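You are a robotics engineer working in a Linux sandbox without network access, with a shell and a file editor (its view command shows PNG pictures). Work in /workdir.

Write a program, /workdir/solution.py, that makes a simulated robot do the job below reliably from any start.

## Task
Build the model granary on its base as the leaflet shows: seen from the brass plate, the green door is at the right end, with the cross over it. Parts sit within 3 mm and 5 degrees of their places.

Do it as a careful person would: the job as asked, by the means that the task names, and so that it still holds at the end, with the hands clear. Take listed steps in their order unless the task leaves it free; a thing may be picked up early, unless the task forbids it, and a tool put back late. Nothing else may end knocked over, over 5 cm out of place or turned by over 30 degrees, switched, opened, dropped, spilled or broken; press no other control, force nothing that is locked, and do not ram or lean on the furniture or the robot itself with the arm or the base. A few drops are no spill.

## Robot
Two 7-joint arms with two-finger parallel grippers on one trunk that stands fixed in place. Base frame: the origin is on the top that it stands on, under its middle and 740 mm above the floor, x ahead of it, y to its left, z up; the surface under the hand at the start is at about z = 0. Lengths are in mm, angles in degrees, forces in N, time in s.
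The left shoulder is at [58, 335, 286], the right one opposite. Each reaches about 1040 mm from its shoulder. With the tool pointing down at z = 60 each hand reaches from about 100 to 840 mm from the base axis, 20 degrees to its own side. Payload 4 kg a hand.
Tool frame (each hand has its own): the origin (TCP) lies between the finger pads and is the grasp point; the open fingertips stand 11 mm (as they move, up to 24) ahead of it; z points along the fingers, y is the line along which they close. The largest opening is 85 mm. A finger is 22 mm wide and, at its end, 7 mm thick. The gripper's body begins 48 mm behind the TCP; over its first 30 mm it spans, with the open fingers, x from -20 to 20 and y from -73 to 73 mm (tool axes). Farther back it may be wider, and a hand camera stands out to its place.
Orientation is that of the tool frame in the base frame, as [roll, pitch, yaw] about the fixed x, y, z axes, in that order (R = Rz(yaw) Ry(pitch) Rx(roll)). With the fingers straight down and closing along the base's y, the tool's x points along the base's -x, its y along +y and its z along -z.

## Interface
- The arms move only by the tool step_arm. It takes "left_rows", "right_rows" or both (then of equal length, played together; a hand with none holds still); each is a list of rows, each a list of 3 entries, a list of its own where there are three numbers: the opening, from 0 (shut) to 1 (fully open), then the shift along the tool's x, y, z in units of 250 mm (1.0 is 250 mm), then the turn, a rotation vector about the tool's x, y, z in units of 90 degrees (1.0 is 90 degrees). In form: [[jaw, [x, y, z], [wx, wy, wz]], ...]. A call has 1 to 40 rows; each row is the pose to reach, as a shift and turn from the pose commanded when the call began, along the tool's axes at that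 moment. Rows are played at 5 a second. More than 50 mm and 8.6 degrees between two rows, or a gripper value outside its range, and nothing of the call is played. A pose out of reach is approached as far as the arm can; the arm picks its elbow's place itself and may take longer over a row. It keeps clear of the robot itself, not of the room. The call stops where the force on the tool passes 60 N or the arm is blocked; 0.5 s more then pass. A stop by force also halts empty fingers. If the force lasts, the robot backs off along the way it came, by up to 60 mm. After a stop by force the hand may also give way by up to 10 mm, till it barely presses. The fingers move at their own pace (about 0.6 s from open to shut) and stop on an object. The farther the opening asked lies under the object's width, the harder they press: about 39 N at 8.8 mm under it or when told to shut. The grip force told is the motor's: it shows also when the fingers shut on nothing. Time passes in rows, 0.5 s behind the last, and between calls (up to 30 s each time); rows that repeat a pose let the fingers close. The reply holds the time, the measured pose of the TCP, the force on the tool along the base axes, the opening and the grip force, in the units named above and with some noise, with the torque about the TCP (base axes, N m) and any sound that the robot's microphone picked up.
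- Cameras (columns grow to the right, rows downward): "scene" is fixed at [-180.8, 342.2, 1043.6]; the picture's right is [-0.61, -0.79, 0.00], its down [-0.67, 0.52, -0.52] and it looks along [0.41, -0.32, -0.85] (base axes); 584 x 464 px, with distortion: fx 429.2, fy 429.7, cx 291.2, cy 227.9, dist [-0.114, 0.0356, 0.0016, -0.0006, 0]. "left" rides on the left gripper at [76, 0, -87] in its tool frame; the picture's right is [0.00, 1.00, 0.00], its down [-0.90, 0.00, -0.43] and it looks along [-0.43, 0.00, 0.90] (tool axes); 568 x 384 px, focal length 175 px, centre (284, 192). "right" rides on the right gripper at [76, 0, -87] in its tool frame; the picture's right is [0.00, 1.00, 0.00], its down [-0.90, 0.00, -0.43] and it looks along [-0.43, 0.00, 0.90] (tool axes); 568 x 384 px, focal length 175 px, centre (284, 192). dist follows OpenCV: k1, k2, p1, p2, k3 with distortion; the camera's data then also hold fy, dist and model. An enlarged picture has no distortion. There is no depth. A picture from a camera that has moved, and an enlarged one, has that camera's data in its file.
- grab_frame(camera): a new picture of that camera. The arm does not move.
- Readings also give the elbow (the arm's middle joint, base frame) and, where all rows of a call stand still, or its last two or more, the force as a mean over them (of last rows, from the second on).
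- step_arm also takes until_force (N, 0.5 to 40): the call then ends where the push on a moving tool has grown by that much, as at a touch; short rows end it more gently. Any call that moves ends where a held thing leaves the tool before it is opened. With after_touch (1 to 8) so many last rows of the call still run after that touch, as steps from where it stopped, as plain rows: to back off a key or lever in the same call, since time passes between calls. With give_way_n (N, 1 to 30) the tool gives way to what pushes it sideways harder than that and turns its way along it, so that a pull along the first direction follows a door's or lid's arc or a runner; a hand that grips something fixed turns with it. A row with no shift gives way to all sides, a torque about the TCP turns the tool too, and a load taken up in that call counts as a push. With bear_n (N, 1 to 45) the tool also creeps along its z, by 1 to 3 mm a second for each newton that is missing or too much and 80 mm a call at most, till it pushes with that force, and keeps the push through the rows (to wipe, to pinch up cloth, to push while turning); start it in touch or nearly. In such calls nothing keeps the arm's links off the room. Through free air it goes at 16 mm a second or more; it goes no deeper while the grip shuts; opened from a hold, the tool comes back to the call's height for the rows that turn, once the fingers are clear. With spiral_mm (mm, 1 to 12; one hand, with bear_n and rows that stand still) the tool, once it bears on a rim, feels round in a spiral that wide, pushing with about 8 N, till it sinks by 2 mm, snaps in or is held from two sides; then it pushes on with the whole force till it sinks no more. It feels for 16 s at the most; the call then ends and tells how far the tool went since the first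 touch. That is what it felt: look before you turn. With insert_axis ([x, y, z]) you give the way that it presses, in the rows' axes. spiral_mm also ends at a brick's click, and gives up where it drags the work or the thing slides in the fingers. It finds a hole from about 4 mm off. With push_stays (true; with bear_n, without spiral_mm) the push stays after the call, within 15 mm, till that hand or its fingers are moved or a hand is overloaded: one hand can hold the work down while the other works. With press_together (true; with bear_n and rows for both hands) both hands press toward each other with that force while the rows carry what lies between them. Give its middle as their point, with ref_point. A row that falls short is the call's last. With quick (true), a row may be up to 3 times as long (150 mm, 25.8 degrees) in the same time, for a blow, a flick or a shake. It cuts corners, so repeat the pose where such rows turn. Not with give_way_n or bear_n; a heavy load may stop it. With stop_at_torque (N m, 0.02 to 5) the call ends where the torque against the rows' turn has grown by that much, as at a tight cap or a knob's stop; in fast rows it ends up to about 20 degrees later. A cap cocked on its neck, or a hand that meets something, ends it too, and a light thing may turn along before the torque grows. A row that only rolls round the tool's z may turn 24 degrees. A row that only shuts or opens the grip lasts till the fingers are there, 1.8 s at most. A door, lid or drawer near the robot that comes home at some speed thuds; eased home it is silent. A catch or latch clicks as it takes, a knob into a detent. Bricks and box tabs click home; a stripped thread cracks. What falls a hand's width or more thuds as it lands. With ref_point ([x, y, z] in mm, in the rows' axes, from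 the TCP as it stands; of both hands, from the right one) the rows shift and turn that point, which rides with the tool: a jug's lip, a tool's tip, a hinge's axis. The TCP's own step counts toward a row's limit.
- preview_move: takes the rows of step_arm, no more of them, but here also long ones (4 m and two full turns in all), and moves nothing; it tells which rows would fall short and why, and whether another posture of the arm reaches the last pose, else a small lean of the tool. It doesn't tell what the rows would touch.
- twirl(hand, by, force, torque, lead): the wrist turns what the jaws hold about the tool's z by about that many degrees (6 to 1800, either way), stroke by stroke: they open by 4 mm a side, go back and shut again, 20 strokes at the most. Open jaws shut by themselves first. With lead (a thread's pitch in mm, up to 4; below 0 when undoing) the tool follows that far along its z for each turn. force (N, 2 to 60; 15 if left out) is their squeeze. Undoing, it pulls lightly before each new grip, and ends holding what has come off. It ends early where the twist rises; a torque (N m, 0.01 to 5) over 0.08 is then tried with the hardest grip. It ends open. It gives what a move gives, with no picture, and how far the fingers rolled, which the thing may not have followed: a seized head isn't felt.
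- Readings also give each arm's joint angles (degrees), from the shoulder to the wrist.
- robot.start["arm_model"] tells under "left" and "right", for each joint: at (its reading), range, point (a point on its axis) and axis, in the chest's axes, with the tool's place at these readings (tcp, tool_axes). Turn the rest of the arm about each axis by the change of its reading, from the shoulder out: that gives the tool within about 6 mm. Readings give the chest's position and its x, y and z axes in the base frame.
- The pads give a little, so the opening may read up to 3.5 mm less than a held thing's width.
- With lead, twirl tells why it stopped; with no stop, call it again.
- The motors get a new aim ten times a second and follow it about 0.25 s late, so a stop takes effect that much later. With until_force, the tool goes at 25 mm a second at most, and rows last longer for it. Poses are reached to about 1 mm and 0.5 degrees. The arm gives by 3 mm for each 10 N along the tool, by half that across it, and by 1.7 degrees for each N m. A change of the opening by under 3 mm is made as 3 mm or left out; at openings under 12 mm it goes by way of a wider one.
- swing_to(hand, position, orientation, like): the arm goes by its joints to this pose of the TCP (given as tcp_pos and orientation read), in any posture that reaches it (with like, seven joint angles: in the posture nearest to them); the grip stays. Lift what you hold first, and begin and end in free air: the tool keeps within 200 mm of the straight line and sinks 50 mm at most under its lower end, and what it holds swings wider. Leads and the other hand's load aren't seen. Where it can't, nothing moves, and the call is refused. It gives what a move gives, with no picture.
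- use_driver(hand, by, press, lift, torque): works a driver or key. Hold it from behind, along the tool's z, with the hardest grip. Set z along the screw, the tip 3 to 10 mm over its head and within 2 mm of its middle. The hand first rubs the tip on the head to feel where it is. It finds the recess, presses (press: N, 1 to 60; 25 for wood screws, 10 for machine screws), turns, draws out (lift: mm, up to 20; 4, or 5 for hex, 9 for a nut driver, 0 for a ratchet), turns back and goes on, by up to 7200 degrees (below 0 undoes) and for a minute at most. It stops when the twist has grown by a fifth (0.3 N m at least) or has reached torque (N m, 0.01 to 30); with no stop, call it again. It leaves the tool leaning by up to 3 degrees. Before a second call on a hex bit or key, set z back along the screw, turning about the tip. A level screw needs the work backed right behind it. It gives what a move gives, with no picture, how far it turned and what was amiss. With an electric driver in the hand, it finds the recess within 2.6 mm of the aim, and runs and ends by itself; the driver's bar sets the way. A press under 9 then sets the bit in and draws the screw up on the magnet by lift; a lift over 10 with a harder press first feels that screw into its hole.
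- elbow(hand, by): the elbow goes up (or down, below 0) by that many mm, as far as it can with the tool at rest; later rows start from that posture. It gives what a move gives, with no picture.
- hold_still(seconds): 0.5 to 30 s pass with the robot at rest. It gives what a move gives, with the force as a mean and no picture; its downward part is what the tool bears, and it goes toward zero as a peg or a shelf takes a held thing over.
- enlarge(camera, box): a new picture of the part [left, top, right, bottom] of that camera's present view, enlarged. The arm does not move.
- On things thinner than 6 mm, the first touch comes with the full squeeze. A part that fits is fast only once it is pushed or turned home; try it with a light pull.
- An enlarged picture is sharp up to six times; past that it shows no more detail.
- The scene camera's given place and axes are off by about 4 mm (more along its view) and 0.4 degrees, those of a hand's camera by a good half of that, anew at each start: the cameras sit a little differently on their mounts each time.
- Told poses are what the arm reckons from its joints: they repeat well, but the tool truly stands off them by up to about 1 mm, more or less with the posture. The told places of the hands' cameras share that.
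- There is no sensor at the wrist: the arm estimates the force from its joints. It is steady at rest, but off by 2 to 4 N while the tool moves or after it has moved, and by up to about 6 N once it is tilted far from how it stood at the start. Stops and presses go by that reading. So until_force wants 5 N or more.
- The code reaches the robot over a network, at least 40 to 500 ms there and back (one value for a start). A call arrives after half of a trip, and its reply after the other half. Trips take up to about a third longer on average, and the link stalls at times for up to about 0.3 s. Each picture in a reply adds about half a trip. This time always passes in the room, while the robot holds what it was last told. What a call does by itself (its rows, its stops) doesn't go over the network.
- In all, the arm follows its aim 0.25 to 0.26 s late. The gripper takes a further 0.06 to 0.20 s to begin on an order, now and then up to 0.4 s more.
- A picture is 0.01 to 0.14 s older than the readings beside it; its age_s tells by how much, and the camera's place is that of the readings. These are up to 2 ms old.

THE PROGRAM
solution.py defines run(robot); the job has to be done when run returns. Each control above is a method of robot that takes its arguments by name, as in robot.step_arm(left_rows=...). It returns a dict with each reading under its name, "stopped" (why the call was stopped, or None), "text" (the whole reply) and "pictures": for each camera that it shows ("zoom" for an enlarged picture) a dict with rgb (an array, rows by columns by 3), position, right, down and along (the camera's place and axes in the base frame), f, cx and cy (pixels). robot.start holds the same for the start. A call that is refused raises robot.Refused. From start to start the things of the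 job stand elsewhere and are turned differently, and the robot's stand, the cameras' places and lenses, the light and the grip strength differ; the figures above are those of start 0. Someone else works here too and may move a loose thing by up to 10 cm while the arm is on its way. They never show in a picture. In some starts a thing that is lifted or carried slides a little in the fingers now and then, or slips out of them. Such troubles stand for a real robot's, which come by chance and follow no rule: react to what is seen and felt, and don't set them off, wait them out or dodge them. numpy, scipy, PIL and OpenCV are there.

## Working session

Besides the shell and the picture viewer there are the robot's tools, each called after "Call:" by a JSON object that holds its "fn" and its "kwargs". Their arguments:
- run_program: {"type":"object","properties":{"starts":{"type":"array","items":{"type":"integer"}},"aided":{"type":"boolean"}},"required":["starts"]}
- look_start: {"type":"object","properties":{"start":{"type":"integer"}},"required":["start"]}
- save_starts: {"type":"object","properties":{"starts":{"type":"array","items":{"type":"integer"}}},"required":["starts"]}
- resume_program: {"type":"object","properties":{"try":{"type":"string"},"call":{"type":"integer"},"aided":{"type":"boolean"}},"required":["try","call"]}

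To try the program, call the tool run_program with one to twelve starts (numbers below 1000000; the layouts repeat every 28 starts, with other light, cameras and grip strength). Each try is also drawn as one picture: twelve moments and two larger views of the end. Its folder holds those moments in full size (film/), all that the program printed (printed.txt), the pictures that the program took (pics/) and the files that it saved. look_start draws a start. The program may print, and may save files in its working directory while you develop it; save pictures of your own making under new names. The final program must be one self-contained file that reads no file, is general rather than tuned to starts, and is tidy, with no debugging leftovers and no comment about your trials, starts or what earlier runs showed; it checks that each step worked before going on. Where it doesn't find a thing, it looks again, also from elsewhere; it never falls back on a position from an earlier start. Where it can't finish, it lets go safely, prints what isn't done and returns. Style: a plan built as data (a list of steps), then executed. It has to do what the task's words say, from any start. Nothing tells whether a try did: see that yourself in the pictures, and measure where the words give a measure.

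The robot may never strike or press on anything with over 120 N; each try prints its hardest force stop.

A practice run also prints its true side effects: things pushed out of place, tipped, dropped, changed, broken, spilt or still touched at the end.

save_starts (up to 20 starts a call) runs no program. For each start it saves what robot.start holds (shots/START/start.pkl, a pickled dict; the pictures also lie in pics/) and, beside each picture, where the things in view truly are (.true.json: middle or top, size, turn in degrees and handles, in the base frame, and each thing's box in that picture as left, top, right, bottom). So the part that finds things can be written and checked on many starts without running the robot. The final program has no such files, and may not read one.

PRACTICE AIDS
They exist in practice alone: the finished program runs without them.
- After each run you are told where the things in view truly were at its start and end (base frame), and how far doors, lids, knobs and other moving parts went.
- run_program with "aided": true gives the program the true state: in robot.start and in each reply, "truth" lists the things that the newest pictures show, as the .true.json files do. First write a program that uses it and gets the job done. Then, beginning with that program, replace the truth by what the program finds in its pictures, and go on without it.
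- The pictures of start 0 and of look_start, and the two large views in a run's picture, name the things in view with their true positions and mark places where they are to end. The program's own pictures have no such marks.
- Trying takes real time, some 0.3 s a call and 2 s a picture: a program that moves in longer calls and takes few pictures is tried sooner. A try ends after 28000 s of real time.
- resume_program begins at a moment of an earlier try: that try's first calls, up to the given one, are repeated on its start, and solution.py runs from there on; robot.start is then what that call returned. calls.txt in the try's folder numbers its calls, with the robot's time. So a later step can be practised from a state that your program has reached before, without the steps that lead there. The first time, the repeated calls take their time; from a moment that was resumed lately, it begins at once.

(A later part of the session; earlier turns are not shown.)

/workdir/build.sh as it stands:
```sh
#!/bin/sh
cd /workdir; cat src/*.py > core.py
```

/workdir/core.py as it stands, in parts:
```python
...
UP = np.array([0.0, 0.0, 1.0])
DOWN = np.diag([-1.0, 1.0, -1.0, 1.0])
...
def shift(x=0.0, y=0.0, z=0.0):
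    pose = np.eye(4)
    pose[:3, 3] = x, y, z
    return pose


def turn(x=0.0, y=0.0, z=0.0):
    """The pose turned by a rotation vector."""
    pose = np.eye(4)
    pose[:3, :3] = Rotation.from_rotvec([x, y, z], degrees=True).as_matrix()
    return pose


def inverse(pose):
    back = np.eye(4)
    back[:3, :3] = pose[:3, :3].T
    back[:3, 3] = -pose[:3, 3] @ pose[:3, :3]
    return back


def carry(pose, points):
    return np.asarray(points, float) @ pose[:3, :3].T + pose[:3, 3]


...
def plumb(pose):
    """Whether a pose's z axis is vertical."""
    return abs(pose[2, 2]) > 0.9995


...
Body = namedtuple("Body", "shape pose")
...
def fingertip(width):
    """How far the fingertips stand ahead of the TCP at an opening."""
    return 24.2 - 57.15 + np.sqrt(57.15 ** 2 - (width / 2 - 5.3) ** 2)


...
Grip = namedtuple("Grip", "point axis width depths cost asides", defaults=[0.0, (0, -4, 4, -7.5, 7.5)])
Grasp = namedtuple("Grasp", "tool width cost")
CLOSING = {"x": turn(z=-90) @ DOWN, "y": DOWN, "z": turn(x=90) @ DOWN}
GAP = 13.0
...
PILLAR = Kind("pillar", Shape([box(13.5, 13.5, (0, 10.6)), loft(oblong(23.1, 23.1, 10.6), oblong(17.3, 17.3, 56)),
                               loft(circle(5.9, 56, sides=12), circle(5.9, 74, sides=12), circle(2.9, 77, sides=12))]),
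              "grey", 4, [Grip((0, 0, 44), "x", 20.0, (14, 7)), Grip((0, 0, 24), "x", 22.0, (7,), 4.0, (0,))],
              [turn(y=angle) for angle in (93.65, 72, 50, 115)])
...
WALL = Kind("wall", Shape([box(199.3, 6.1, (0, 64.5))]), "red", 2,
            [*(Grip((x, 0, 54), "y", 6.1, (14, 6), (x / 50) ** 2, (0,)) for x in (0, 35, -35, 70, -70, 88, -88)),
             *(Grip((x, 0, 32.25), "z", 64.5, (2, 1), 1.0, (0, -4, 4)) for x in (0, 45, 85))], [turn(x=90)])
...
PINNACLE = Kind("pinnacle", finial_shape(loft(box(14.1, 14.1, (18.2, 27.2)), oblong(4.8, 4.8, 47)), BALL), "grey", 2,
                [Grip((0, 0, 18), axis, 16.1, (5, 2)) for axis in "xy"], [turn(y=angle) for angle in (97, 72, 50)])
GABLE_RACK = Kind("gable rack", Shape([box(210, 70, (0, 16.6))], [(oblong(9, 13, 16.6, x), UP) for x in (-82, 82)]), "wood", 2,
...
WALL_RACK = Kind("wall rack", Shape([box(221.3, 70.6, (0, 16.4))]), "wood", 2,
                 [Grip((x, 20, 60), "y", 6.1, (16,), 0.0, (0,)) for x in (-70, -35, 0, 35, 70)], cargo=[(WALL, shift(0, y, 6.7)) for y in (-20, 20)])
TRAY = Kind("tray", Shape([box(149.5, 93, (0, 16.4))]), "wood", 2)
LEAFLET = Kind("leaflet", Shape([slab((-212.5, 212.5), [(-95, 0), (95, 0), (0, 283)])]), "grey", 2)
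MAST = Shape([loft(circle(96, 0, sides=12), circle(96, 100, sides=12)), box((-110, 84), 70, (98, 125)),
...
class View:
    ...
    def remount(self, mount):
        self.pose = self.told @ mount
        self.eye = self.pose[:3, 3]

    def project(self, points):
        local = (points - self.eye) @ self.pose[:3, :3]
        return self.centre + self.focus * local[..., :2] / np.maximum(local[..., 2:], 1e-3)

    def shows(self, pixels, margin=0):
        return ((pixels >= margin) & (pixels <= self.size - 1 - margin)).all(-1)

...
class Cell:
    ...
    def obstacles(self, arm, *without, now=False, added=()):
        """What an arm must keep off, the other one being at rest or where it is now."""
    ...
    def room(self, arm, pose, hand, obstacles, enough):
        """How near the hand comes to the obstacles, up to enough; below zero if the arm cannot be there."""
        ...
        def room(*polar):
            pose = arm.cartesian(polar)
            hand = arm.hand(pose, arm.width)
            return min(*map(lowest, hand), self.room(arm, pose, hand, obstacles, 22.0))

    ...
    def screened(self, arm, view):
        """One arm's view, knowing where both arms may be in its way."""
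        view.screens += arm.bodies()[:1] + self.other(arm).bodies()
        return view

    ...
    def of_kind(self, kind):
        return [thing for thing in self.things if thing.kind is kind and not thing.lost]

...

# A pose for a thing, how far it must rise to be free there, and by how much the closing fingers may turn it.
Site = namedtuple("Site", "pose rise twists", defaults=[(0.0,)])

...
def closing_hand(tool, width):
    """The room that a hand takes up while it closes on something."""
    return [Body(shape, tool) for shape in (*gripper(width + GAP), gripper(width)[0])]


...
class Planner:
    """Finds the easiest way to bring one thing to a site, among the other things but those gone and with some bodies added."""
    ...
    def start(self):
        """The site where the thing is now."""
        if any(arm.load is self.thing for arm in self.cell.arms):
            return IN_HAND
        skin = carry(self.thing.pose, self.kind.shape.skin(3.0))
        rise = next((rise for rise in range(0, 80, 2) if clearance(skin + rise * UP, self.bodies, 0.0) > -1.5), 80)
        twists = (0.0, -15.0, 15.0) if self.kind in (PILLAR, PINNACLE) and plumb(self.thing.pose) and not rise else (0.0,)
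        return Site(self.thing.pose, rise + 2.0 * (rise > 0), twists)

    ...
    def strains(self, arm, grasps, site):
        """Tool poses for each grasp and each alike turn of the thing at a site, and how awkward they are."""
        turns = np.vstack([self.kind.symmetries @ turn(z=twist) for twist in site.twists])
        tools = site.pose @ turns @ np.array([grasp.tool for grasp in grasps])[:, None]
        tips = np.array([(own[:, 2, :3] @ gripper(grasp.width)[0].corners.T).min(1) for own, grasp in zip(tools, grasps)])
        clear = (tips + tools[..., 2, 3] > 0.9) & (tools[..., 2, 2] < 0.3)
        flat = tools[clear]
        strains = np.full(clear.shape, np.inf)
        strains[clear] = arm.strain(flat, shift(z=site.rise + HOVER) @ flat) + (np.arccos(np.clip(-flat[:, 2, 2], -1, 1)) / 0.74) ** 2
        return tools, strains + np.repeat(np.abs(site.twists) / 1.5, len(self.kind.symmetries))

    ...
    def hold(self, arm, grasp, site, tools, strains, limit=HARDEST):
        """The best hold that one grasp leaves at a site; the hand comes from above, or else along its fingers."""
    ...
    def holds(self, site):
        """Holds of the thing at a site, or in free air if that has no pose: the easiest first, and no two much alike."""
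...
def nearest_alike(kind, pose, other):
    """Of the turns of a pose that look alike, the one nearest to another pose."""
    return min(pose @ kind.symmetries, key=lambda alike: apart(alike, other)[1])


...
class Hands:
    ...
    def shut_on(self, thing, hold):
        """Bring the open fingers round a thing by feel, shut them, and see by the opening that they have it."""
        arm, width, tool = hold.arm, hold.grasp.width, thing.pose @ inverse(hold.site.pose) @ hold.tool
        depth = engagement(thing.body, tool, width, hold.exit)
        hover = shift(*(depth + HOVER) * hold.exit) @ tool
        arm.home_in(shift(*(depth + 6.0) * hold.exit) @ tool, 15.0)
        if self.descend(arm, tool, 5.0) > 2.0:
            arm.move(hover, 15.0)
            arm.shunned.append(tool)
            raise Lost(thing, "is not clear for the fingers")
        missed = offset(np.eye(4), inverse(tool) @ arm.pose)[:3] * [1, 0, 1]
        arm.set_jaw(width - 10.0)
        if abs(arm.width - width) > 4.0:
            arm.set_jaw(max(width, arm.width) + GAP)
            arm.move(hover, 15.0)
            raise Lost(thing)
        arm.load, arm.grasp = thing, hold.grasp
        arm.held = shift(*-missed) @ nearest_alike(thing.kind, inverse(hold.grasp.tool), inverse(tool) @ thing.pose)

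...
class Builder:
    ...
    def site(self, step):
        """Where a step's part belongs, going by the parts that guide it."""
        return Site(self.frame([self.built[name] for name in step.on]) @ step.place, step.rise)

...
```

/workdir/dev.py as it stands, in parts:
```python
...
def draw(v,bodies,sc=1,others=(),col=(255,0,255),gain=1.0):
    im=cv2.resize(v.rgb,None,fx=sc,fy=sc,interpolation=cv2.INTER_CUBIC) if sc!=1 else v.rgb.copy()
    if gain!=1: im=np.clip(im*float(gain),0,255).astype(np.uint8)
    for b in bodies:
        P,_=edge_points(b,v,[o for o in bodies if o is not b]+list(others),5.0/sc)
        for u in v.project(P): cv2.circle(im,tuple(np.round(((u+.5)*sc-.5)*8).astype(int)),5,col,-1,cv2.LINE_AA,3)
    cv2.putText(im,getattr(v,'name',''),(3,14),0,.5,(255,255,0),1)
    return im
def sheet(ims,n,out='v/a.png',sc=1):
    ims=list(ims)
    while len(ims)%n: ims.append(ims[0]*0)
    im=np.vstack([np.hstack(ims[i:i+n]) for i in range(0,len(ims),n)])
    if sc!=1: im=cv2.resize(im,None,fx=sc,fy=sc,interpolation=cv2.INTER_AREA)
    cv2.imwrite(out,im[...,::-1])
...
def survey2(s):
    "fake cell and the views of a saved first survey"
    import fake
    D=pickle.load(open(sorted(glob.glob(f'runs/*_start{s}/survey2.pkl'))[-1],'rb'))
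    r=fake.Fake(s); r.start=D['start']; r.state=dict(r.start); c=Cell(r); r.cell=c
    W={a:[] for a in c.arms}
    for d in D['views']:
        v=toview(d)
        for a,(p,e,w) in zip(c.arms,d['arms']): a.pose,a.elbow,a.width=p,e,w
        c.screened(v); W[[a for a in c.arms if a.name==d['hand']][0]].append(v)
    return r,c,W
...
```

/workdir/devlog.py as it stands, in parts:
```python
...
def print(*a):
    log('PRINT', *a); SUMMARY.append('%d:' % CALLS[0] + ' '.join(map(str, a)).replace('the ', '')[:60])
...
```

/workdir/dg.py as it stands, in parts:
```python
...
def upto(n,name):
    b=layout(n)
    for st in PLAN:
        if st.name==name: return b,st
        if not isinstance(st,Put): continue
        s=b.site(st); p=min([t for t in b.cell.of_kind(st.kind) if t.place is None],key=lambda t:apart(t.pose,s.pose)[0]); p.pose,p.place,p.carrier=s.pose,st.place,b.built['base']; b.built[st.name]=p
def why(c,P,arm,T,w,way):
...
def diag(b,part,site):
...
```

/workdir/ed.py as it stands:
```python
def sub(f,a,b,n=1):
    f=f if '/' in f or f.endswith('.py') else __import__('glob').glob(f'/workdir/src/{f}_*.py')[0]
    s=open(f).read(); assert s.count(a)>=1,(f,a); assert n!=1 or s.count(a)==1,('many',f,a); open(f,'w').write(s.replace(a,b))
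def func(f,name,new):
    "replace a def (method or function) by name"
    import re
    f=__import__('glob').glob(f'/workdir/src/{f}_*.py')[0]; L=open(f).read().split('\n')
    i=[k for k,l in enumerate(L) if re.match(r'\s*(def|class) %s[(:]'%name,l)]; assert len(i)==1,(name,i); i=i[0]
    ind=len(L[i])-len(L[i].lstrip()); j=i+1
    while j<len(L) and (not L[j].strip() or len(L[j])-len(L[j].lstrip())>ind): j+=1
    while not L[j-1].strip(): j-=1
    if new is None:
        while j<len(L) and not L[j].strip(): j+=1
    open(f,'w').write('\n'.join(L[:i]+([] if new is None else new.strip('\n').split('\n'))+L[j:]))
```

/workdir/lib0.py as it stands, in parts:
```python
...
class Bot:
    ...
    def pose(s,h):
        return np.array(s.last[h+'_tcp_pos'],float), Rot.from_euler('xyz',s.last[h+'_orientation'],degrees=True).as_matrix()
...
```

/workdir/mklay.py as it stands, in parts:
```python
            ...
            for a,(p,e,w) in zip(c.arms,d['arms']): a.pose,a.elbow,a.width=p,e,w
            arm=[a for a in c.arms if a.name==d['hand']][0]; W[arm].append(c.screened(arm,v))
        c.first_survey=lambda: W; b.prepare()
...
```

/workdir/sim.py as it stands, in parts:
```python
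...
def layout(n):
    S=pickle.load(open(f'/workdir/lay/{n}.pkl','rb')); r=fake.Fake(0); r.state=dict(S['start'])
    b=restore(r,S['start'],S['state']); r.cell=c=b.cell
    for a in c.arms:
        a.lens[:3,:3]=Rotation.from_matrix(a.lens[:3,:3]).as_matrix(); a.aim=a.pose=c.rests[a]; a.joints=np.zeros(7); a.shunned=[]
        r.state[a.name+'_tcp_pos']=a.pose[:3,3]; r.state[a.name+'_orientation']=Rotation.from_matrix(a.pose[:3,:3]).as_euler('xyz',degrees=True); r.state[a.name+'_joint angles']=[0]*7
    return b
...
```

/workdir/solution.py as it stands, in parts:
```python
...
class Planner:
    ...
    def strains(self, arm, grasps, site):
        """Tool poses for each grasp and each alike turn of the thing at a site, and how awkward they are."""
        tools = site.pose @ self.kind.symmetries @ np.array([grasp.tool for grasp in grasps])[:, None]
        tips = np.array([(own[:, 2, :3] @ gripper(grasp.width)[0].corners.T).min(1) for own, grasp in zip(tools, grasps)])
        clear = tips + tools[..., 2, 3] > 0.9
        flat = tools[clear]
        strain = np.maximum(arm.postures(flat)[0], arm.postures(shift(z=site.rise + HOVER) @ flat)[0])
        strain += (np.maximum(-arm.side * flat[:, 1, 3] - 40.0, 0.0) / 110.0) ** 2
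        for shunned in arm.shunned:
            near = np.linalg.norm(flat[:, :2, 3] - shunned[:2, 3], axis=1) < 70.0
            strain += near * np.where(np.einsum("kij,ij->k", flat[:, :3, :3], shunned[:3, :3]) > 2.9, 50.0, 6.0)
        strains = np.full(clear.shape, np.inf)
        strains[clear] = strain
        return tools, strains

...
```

```bash
cd /workdir; export OMP_NUM_THREADS=1; python - <<'E'
from ed import *
sub('c',"[(-95, 0), (95, 0), (0, 283)]","[(-95, 0), (95, 0), (1.5, 280), (0.5, 281), (-0.5, 281), (-1.5, 280)]")
E
sh build.sh; python dg.py 24 pinnacle | head -3; python dg.py 22 "front wall" | grep -A2 pick
```

```text
pick [877.11 344.03   0.  ] 61.12291185182791 [0. 0. 1.]
   left of 4320 {'bounds': 324, 'forearm': 76} 0 []
   right of 4320 {} 0 []
pick [ 870.28 -199.5     6.7 ] -44.40602430465496 [0. 0. 1.]
   left of 2050 {'leaflet0': 10, 'forearm': 22, 'bounds': 6} 2 ['2.7+1.8+0.0/40', '2.7+2.1+1.7/40']
   right of 2050 {'posture1': 1, 'leaflet0': 10, 'forearm': 28} 14 ['0.7+1.4+0.5/40', '0.7+1.4+0.5/40', '1.2+1.4+0.0/30', '1.2+1.4+0.0/30', '1.2+1.0+0.5/40']
--
pick [ 898.27 -170.92    6.7 ] -44.40602430465496 [0. 0. 1.]
   left of 2050 {'forearm': 38, 'bounds': 2} 0 []
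   right of 2050 {'forearm': 26} 0 []
```

```bash
cd /workdir; export OMP_NUM_THREADS=1; cat > t38.py <<'E'
from dg import *
b,st=upto(24,'pinnacle'); c=b.cell; p=c.of_kind(PINNACLE)[0]; P=Planner(c,p); arm=c.arms[0]
print(c.outward,c.rims,c.bounds, c.corners)
E
python t38.py
```

```text
[[-0.08  1.  ]
 [-1.   -0.08]
 [ 0.08 -1.  ]
 [ 1.    0.08]] [ 424.53   94.34  424.53 1262.29] [ 399.53  184.34  824.53 1352.29] [[-129.27  415.23]
 [ -58.76 -430.9 ]
 [1293.19 -318.23]
 [1222.68  527.89]]
```

```bash
cd /workdir; export OMP_NUM_THREADS=1; sed -i 's/\[:400\]//' dg.py; python dg.py 24 pinnacle | head -3; cat > t38.py <<'E'
from dg import *
b=layout(24); c=b.cell; p=c.of_kind(PINNACLE)[0]; diag(b,p,Planner(c,p).start)
b,st=upto(24,'roof'); c=b.cell; p=c.of_kind(PINNACLE)[0]; diag(b,p,Planner(c,p).start)
b=layout(22); c=b.cell; p=c.of_kind(WALL_RACK)[0]; P=Planner(c,p); print(P.start.rise); diag(b,p,Site(p.pose,0))
for w in c.of_kind(WALL):
    P=Planner(c,w)
    for h in P.holds(P.start): print(h.arm.name,h.cost,h.grasp.tool[:3,3],h.grasp.tool[:3,2])
E
python t38.py
```

```text
pick [877.11 344.03   0.  ] 61.12291185182791 [0. 0. 1.]
   left of 4320 {'bounds': 368, 'forearm': 76, 'low': 83, 'wall rack0': 10, 'leaflet0': 53, 'roof0': 19} 3 ['0.7+2.5+4.1/50', '1.1+2.5+4.1/50', '2.3+2.5+4.1/50']
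   right of 4320 {} 0 []
   left of 4320 {'bounds': 368, 'forearm': 76, 'low': 83, 'wall rack0': 17, 'leaflet0': 65, 'wall0': 3} 0 []
   right of 4320 {} 0 []
   left of 4320 {'bounds': 368, 'forearm': 76, 'low': 83, 'wall rack0': 17, 'leaflet0': 65} 3 ['0.7+2.5+4.1/50', '1.1+2.5+4.1/50', '2.3+2.5+4.1/50']
   right of 4320 {} 0 []
0.0
   left of 50 {} 0 []
   right of 50 {} 0 []
right 2.611073174132854 [-11.67   0.    67.91] [ 0.64  0.   -0.77]
right 2.611073174132856 [11.67  0.   67.91] [-0.64  0.   -0.77]
right 2.6768725984915687 [46.67  0.   67.91] [-0.64  0.   -0.77]
right 2.67687259849157 [-46.67   0.    67.91] [ 0.64  0.   -0.77]
right 3.431524088083001 [-79.08   0.    69.72] [ 0.5   0.   -0.87]
right 3.4315240880830045 [79.08  0.   69.72] [-0.5   0.   -0.87]
right 3.718138029780772 [-93.08   0.    62.8 ] [ 0.5   0.   -0.87]
right 3.718138029780774 [93.08  0.   62.8 ] [-0.5   0.   -0.87]
left 4.437996292031324 [81.67  0.   67.91] [-0.64  0.   -0.77]
left 6.488328137974456 [-81.67   0.    67.91] [ 0.64  0.   -0.77]
```

```bash
cd /workdir; export OMP_NUM_THREADS=1; python - <<'E'
from ed import *
sub('c','''[Grip((x, 20, 60), "y", 6.1, (16,), 0.0, (0,)) for x in (-70, -35, 0, 35, 70)]''','''[Grip((x, 20, 60.7), "y", 6.1, (14, 6), (x / 30) ** 2, (0,)) for x in (-70, -35, 0, 35, 70)]''')
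sub('c','''CLOSING = {"x": turn(z=-90) @ DOWN, "y": DOWN, "z": turn(x=90) @ DOWN}''','''CLOSING = {"x": turn(z=-90) @ DOWN, "y": DOWN, "z": turn(x=90) @ DOWN, "x+y": turn(z=-45) @ DOWN, "x-y": turn(z=45) @ DOWN}''')
sub('c','''[Grip((0, 0, 18), axis, 16.1, (5, 2)) for axis in "xy"]''','''[*(Grip((0, 0, 18), axis, 16.1, (5, 2)) for axis in "xy"), *(Grip((0, 0, 15), axis, 22.8, (5,), 4.0, (0, -4, 4)) for axis in ("x+y", "x-y"))]''')
sub('c',"""for axis in ("x+y", "x-y"))], [turn""","""for axis in ("x+y", "x-y"))],
                [turn""")
sub('i','''# A pose for a thing, how far it must rise to be free there, and by how much the closing fingers may turn it.
Site = namedtuple("Site", "pose rise twists", defaults=[(0.0,)])''','''# A pose for a thing, and how far it must rise to be free there.
Site = namedtuple("Site", "pose rise")''')
sub('i','''        twists = (0.0, -15.0, 15.0) if self.kind in (PILLAR, PINNACLE) and plumb(self.thing.pose) and not rise else (0.0,)
''','')
sub('i',"rise + 2.0 * (rise > 0), twists)","rise + 2.0 * (rise > 0))")
sub('i','''        turns = np.vstack([self.kind.symmetries @ turn(z=twist) for twist in site.twists])
        tools = site.pose @ turns @''','''        tools = site.pose @ self.kind.symmetries @''')
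sub('i',"return tools, strains + np.repeat(np.abs(site.twists) / 1.5, len(self.kind.symmetries))","return tools, strains")
sub('k',"shift(*-missed) @ nearest_alike(thing.kind, inverse(hold.grasp.tool), inverse(tool) @ thing.pose)","inverse(tool @ shift(*missed)) @ thing.pose")
E
sh build.sh; python dg.py 24 pinnacle | head -3; (timeout 550 python sim.py 22 20 > /tmp/s1.txt 2>&1 &) ; timeout 550 python sim.py 24 10 ; sleep 10; cat /tmp/s1.txt
```

```text
pick [877.11 344.03   0.  ] 61.12291185182791 [0. 0. 1.]
   left of 1872 {'bounds': 136, 'forearm': 32, 'low': 15, 'wall rack0': 4, 'leaflet0': 23, 'roof0': 9} 5 ['4.4+0.5+2.0/20', '0.7+2.5+4.1/50', '1.1+2.5+4.1/50', '2.3+2.5+4.1/50', '4.0+0.4+4.7/20']
   right of 1872 {} 0 []
24 66s SLIDE[-19. -33. -24.] gab:l0/10 pil:l4/40x rrt2/0s DOWN doo[ 671. -131.] DOWN pla[ 671. -131.] pin:l7/50
10 41s rrt2/0s cap:r4/0
22 68s SLIDE[-38.   0.  24.] wal:r1/40 rrt3/0s rrt2/0s rrt3/0s rrt4/1s
```

```bash
cd /workdir; export OMP_NUM_THREADS=1; grep -h " jaw " runs/019*/log.txt | awk '{k=int($4+10.5); d=$6-$4-10; if(!(k in lo)||d<lo[k])lo[k]=d; if(!(k in hi)||d>hi[k])hi[k]=d} END{for(k in lo)print k,lo[k],hi[k]}' | sort -n | tr '\n' ';'; cat > t38.py <<'E'
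from dg import *
for name in ('pillar 1','pinnacle'):
  b,st=upto(24,name); c=b.cell; p=c.of_kind(PINNACLE)[0]; P=Planner(c,p); arm=c.arms[0]; print(name)
  for h in range(-30,70,8):
    row=[]
    for t in (20,25,30,40,50):
        best=(-9,'')
        for f in (0,180):
            T=shift(*p.pose[:2,3],15)@turn(z=h)@turn(y=-t)@DOWN@turn(z=f)@shift(z=5-fingertip(22)); r=min(c.room(arm,shift(z=z)@T,closing_hand(shift(z=z)@T,22),P.obstacles[arm],30) for z in (0,30,65))
            best=max(best,(r,why(c,P,arm,T,22,65*UP) or ''))
        row.append('%5.1f %-10s'%best)
    print(h,*row)
E
python t38.py
```

```text
6 -0.2 0;8 0 0.3;14 0.1 0.3;16 -2.2 0.1;20 -0.1 -0.1;21 -0.5 0.2;25 1.7 2.4;42 -1.5 0.6;47 1.8 2.2;pillar 1
-30  -9.0             -1.0 bounds      -1.0 bounds      -1.0 bounds      -1.0 bounds    
-22  -9.0             -9.0             -1.0 bounds      -1.0 bounds      -1.0 bounds    
-14  -9.0             -9.0             -9.0             -1.0 forearm     -1.0 bounds    
-6  -4.0 forearm     -7.3 forearm     -9.0             -1.0 forearm     -1.0 forearm   
2  -2.1 forearm     -1.0 bounds      -1.0 bounds      -1.0 bounds      -1.0 bounds    
10  -4.4 leaflet0    -6.6 leaflet0    -6.2 forearm     -9.0             -9.0           
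18   2.8             -2.1 leaflet0    -5.8 leaflet0    -9.0             -9.0           
26   4.8              1.8             -1.2 leaflet0    -7.4 leaflet0    -9.0           
34  -1.0 posture0.6   1.3 wall0       -4.3 leaflet0    -8.5 leaflet0    -9.0           
42  -1.0 posture0    -0.2 leaflet0    -6.6 leaflet0    -9.0             -9.0           
50  -1.0 posture0    -1.0 posture0    -2.9 leaflet0    -9.0             -9.0           
58  -1.0 posture0    -1.0 posture0    -1.0 posture0    -9.0             -9.0           
66  -1.0 posture0    -1.0 posture0    -1.0 posture0    -1.0 posture0    -1.0 posture0  
pinnacle
-30  -9.0             -1.0 bounds      -1.0 bounds      -1.0 bounds      -1.0 bounds    
-22  -9.0             -9.0             -1.0 bounds      -1.0 bounds      -1.0 bounds    
-14  -9.0             -9.0             -9.0             -1.0 forearm     -1.0 bounds    
-6  -4.0 forearm     -7.3 forearm     -9.0             -1.0 forearm     -1.0 forearm   
2  -2.1 forearm     -1.0 bounds      -1.0 bounds      -1.0 bounds      -1.0 bounds    
10  -4.4 leaflet0    -6.6 leaflet0    -6.2 forearm     -9.0             -9.0           
18   2.8             -2.1 leaflet0    -5.8 leaflet0    -9.0             -9.0           
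26   8.8              2.6             -0.1 leaflet0    -6.4 leaflet0    -9.0           
34  -1.0 posture0.6   2.7             -4.3 leaflet0    -8.1 leaflet0    -9.0           
42  -1.0 posture0    -0.2 leaflet0    -6.6 leaflet0    -8.3 leaflet0    -9.0           
50  -1.0 posture0    -1.0 posture0    -1.3 leaflet0    -8.0 leaflet0    -6.8 low       
58  -1.0 posture0    -1.0 posture0    -1.0 posture0    -1.6 leaflet0    -1.0 low       
66  -1.0 posture0    -1.0 posture0    -1.0 posture0    -1.0 posture0    -1.0 posture0  
```

```bash
cd /workdir; export OMP_NUM_THREADS=1; python - <<'E'
from ed import *
sub('dev.py',"c.screened(v); W[[a for a in c.arms if a.name==d['hand']][0]].append(v)","arm=[a for a in c.arms if a.name==d['hand']][0]; W[arm].append(c.screened(arm,v))")
E
cat > t38.py <<'E'
from dg import *
b=layout(24); c=b.cell; L=c.of_kind(LEAFLET)[0]
r,c2,W=dev.survey2(24); ims=[]
for a,a2 in zip(c.arms,c2.arms):
    for v in W[a2]:
        v.remount(a.mount)
        if v.shows(v.project(carry(L.pose,[212,-60,100])),10): ims.append(dev.draw(v,[dev.Body(dev.LEAFLET.shape,L.pose)],gain=1.2))
print(len(ims)); dev.sheet(ims[:6],3,sc=.85)
E
python t38.py
```

```text
5
```

View /workdir/v/a.png

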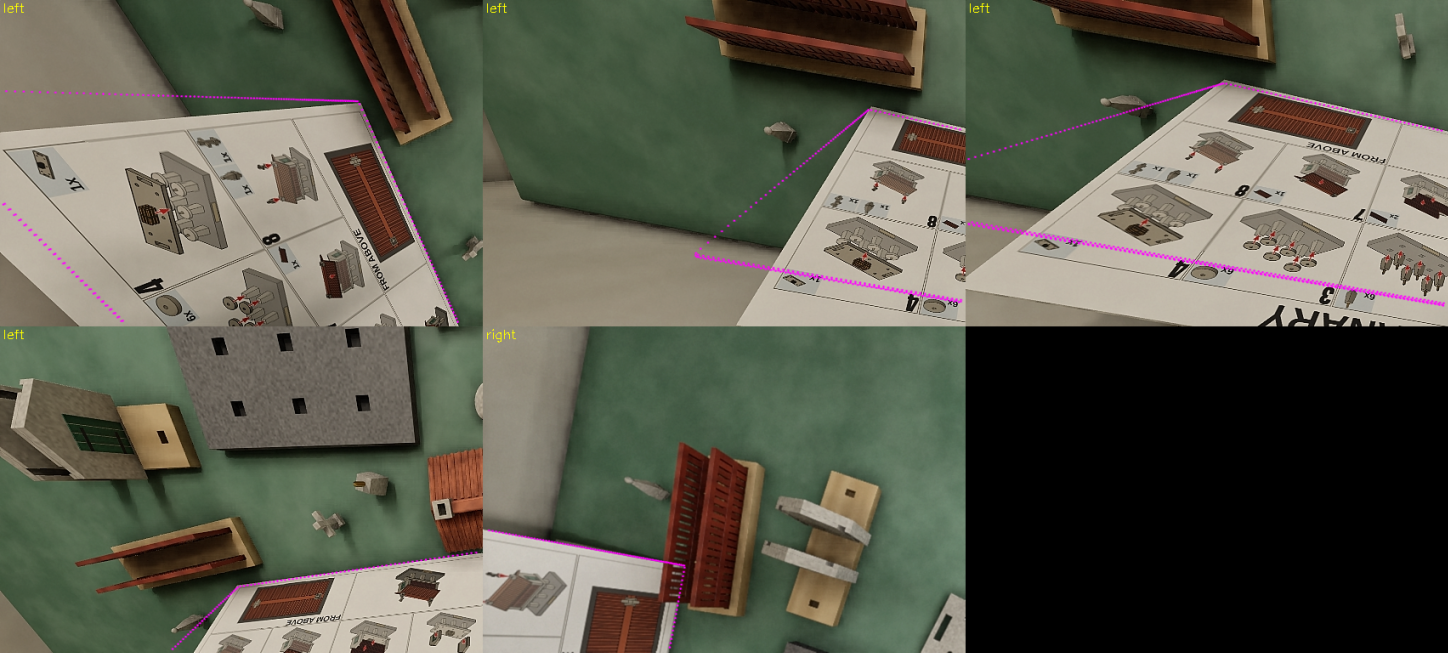

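```bash
cd /workdir; wc -l src/*.py; cat src/a_geom.py src/b_grip.py
```

```text
   226 src/a_geom.py
    30 src/b_grip.py
   125 src/c_parts.py
   206 src/d_fit.py
    48 src/e_table.py
   213 src/f_arm.py
   144 src/g_find.py
   340 src/h_cell.py
   267 src/i_plan.py
    34 src/j_steps.py
   239 src/k_build.py
   187 src/l_run.py
  2059 total
"""Build the model granary on its base, as its leaflet shows.

The hand cameras survey the table, and every thing is found by matching its known shape.  Each part
is then measured, picked up, measured again in the hand beside its seat, lowered by feel and checked.
Lengths are in mm and angles in degrees; a pose is a 4 x 4 matrix in the robot's base frame.
"""
import contextlib
import functools
import itertools
from collections import Counter, namedtuple

import cv2
import numpy as np
from scipy import ndimage
from scipy.spatial import ConvexHull, cKDTree
from scipy.spatial.distance import cdist
from scipy.spatial.transform import Rotation

UP = np.array([0.0, 0.0, 1.0])
DOWN = np.diag([-1.0, 1.0, -1.0, 1.0])


class Trouble(Exception):
    """A step did not work."""


class Lost(Trouble):
    """A thing is not where it was last seen."""

    def __init__(self, thing, how="is not where it was"):
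        super().__init__(f"the {thing.kind.name} {how}")
        self.thing = thing


# ---------------------------------------------------------------- poses

def shift(x=0.0, y=0.0, z=0.0):
    pose = np.eye(4)
    pose[:3, 3] = x, y, z
    return pose


def turn(x=0.0, y=0.0, z=0.0):
    """The pose turned by a rotation vector."""
    pose = np.eye(4)
    pose[:3, :3] = Rotation.from_rotvec([x, y, z], degrees=True).as_matrix()
    return pose


def inverse(pose):
    back = np.eye(4)
    back[:3, :3] = pose[:3, :3].T
    back[:3, 3] = -pose[:3, 3] @ pose[:3, :3]
    return back


def carry(pose, points):
    return np.asarray(points, float) @ pose[:3, :3].T + pose[:3, 3]


def nudge(pose, move):
    """The pose shifted by move[:3] and turned about its own origin by move[3:], in base axes."""
    moved = turn(*move[3:]) @ pose
    moved[:3, 3] = pose[:3, 3] + move[:3]
    return moved


def offset(start, end):
    """The move that nudges one pose into another."""
    spin = Rotation.from_matrix(end[:3, :3] @ start[:3, :3].T).as_rotvec(degrees=True)
    return np.concatenate([end[:3, 3] - start[:3, 3], spin])


def apart(start, end):
    """Distance and angle between two poses."""
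    move = offset(start, end)
    return np.linalg.norm(move[:3]), np.linalg.norm(move[3:])


def plumb(pose):
    """Whether a pose's z axis is vertical."""
    return abs(pose[2, 2]) > 0.9995


def unit(vectors):
    return vectors / (np.linalg.norm(vectors, axis=-1, keepdims=True) + 1e-12)


def bearing(vector):
    return np.degrees(np.arctan2(vector[1], vector[0]))


def wrap(angle):
    return (angle + 180.0) % 360.0 - 180.0


# ---------------------------------------------------------------- shapes

def box(x, y, z):
    """Corners of a box; each extent is a pair of bounds or a centred width."""
    spans = [span if np.ndim(span) else (-span / 2, span / 2) for span in (x, y, z)]
    return np.array(list(itertools.product(*spans)), float)


def oblong(width, depth, z, x=0.0, y=0.0):
    return np.array([[x + a * width / 2, y + b * depth / 2, z] for a, b in ((-1, -1), (1, -1), (1, 1), (-1, 1))])


def circle(diameter, z, x=0.0, y=0.0, sides=24):
    angles = np.arange(sides) * 2 * np.pi / sides
    return np.column_stack([x + diameter / 2 * np.cos(angles), y + diameter / 2 * np.sin(angles), np.full(sides, z)])


def loft(*outlines):
    return np.vstack(outlines)


def slab(x, profile):
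    """A (y, z) profile drawn out along x."""
    return np.array([[end, y, z] for end in x for y, z in profile], float)


def mirrored(points, axis):
    return points * np.where(np.arange(3) == axis, -1, 1)


class Solid:
    """A convex piece, as its face planes and the edges between them."""

    def __init__(self, corners):
        hull = ConvexHull(corners)
        self.corners = hull.points[hull.vertices]
        self.planes = np.unique(hull.equations.round(5) + 0.0, axis=0)
        self.triangles = hull.points[hull.simplices]
        self.edges = []
        for face, others in enumerate(hull.neighbors):
            for k, other in enumerate(others):
                normals = hull.equations[[face, other], :3]
                if other > face and normals[0] @ normals[1] < 0.99999:
                    self.edges.append([*hull.points[np.delete(hull.simplices[face], k)], *normals])
        self.edges = np.array(self.edges)


class Shape:
    """Convex pieces, and marks: outlines of holes and panels, each with the normal of its face."""

    def __init__(self, pieces, marks=()):
        self.solids = [Solid(piece) for piece in pieces]
        self.corners = np.vstack([solid.corners for solid in self.solids])
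        self.centre = (self.corners.min(0) + self.corners.max(0)) / 2
        self.radius = np.linalg.norm(self.corners - self.centre, axis=1).max()
        edges = [edge for solid in self.solids for edge in solid.edges]
        edges += [[a, b, normal, normal] for outline, normal in marks for a, b in zip(outline, np.roll(outline, 1, 0))]
        self.edges = np.array(edges, float)
        planes = np.vstack([solid.planes for solid in self.solids])
        self.normals, self.levels = planes[:, :3], planes[:, 3:]
        self.runs = [slice(*run) for run in itertools.pairwise(np.cumsum([0] + [len(solid.planes) for solid in self.solids]))]
        self._skins = {}

    def distance(self, points):
        """At most the distance to the surface; below zero inside."""
        heights = self.normals @ points.T + self.levels
        return np.min([heights[run].max(0) for run in self.runs], axis=0)

    def blocks(self, eye, points):
        """Which of the points this shape hides from the eye."""
        slope = self.normals @ (points - eye).T
        reach = -(self.normals @ eye[:, None] + self.levels + 0.15) / np.where(np.abs(slope) < 1e-9, 1e-9, slope)
        enter, leave = np.where(slope <= -1e-9, np.maximum(reach, 0.0), 0.0), np.where(slope > -1e-9, np.minimum(reach, 1.0), 1.0)
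        return np.any([enter[run].max(0) < leave[run].min(0) for run in self.runs], axis=0)

    def skin(self, spacing):
        """Points spread over the surface."""
        if spacing not in self._skins:
            points = []
            for a, b, c in np.vstack([solid.triangles for solid in self.solids]):
                steps = int(np.ceil(max(np.linalg.norm(side) for side in (b - a, c - a, c - b)) * 2 / spacing))
                i, j = np.triu_indices(steps + 1)
                points.append(a + np.outer(i, b - a) / steps + np.outer(steps - j, c - a) / steps)
            points = np.vstack([self.corners] + points)
            first = np.unique(np.round(points / spacing), axis=0, return_index=True)[1]
            self._skins[spacing] = points[np.union1d(first, np.arange(len(self.corners)))]
        return self._skins[spacing]


Body = namedtuple("Body", "shape pose")


def lowest(body):
    return carry(body.pose, body.shape.corners)[:, 2].min()


def strut(start, end, diameter):
    """A round bar between two points."""
    across = unit(np.cross(end - start, [0.1, 0.2, 1.0]))
    ring = circle(diameter, 0.0, sides=8)[:, :2] @ [across, np.cross(unit(end - start), across)]
    return loft(start + ring, end + ring)


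def spheres(bodies):
    """The middles and radii of spheres round the bodies."""
    middles = [pose[:3, :3] @ shape.centre + pose[:3, 3] for shape, pose in bodies]
    return np.reshape(middles, (-1, 3)), np.array([shape.radius for shape, _ in bodies])


def hidden(eye, points, bodies):
    """Which of the points the bodies hide from the eye."""
    covered = np.zeros(len(points), bool)
    middles, radii = spheres(bodies)
    along = (middles - eye) @ unit(points - eye).T
    nearest = np.clip(along, 0.0, np.linalg.norm(points - eye, axis=1))
    near = nearest * (2 * along - nearest) > (((middles - eye) ** 2).sum(1) - radii ** 2)[:, None]
    for k in np.flatnonzero(near.any(1)):
        doubtful, back = near[k] & ~covered, inverse(bodies[k].pose)
        covered[doubtful] = bodies[k].shape.blocks(carry(back, eye), carry(back, points[doubtful]))
    return covered


def clearance(points, bodies, enough):
    """How near the points come to the bodies, if that is less than enough."""
    middles, radii = spheres(bodies)
    near = cdist(middles, points) < radii[:, None] + max(enough, 0.0)
    gaps = [bodies[k].shape.distance(carry(inverse(bodies[k].pose), points[near[k]])).min() for k in np.flatnonzero(near.any(1))]
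    return min([enough] + gaps)


# ---------------------------------------------------------------- the gripper

OPENING = 85.0
WRIST = 309.5
_grippers = {}


def fingertip(width):
    """How far the fingertips stand ahead of the TCP at an opening."""
    return 24.2 - 57.15 + np.sqrt(57.15 ** 2 - (width / 2 - 5.3) ** 2)


def gripper(width):
    """The hand's shape at an opening, as (fingers, everything behind them)."""
    width = round(2 * width) / 2
    if width not in _grippers:
        y, z = width / 2, fingertip(width)
        finger = [box(22, (y, y + 7.5), (z - 37.5, z)), box(16, (y + 7.5, y + 14.5), (z - 40, z - 7))]
        linkage = slab((-19.5, 19.5), [(y + 1, z - 39), (y + 17, z - 38), (y + 34, z - 47), (73, -70), (70, -96), (8, -80)])
        hand = [linkage, mirrored(linkage, 1), box(40, 84, (-95, -47)),
                loft(circle(80, -85, sides=10), circle(80, -230, sides=10)),
                loft(circle(80, -230, sides=10), circle(110, -300, sides=10), circle(100, -360, sides=10)),
                box((-57, -30), 34, (-123, -81)), box((35, 80), 96, (-176, -135))]
        _grippers[width] = Shape(finger + [mirrored(piece, 1) for piece in finger]), Shape(hand)
    return _grippers[width]


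CAMERA_CASE = Shape([box((38, 98), 28, (-125, -80))])
```

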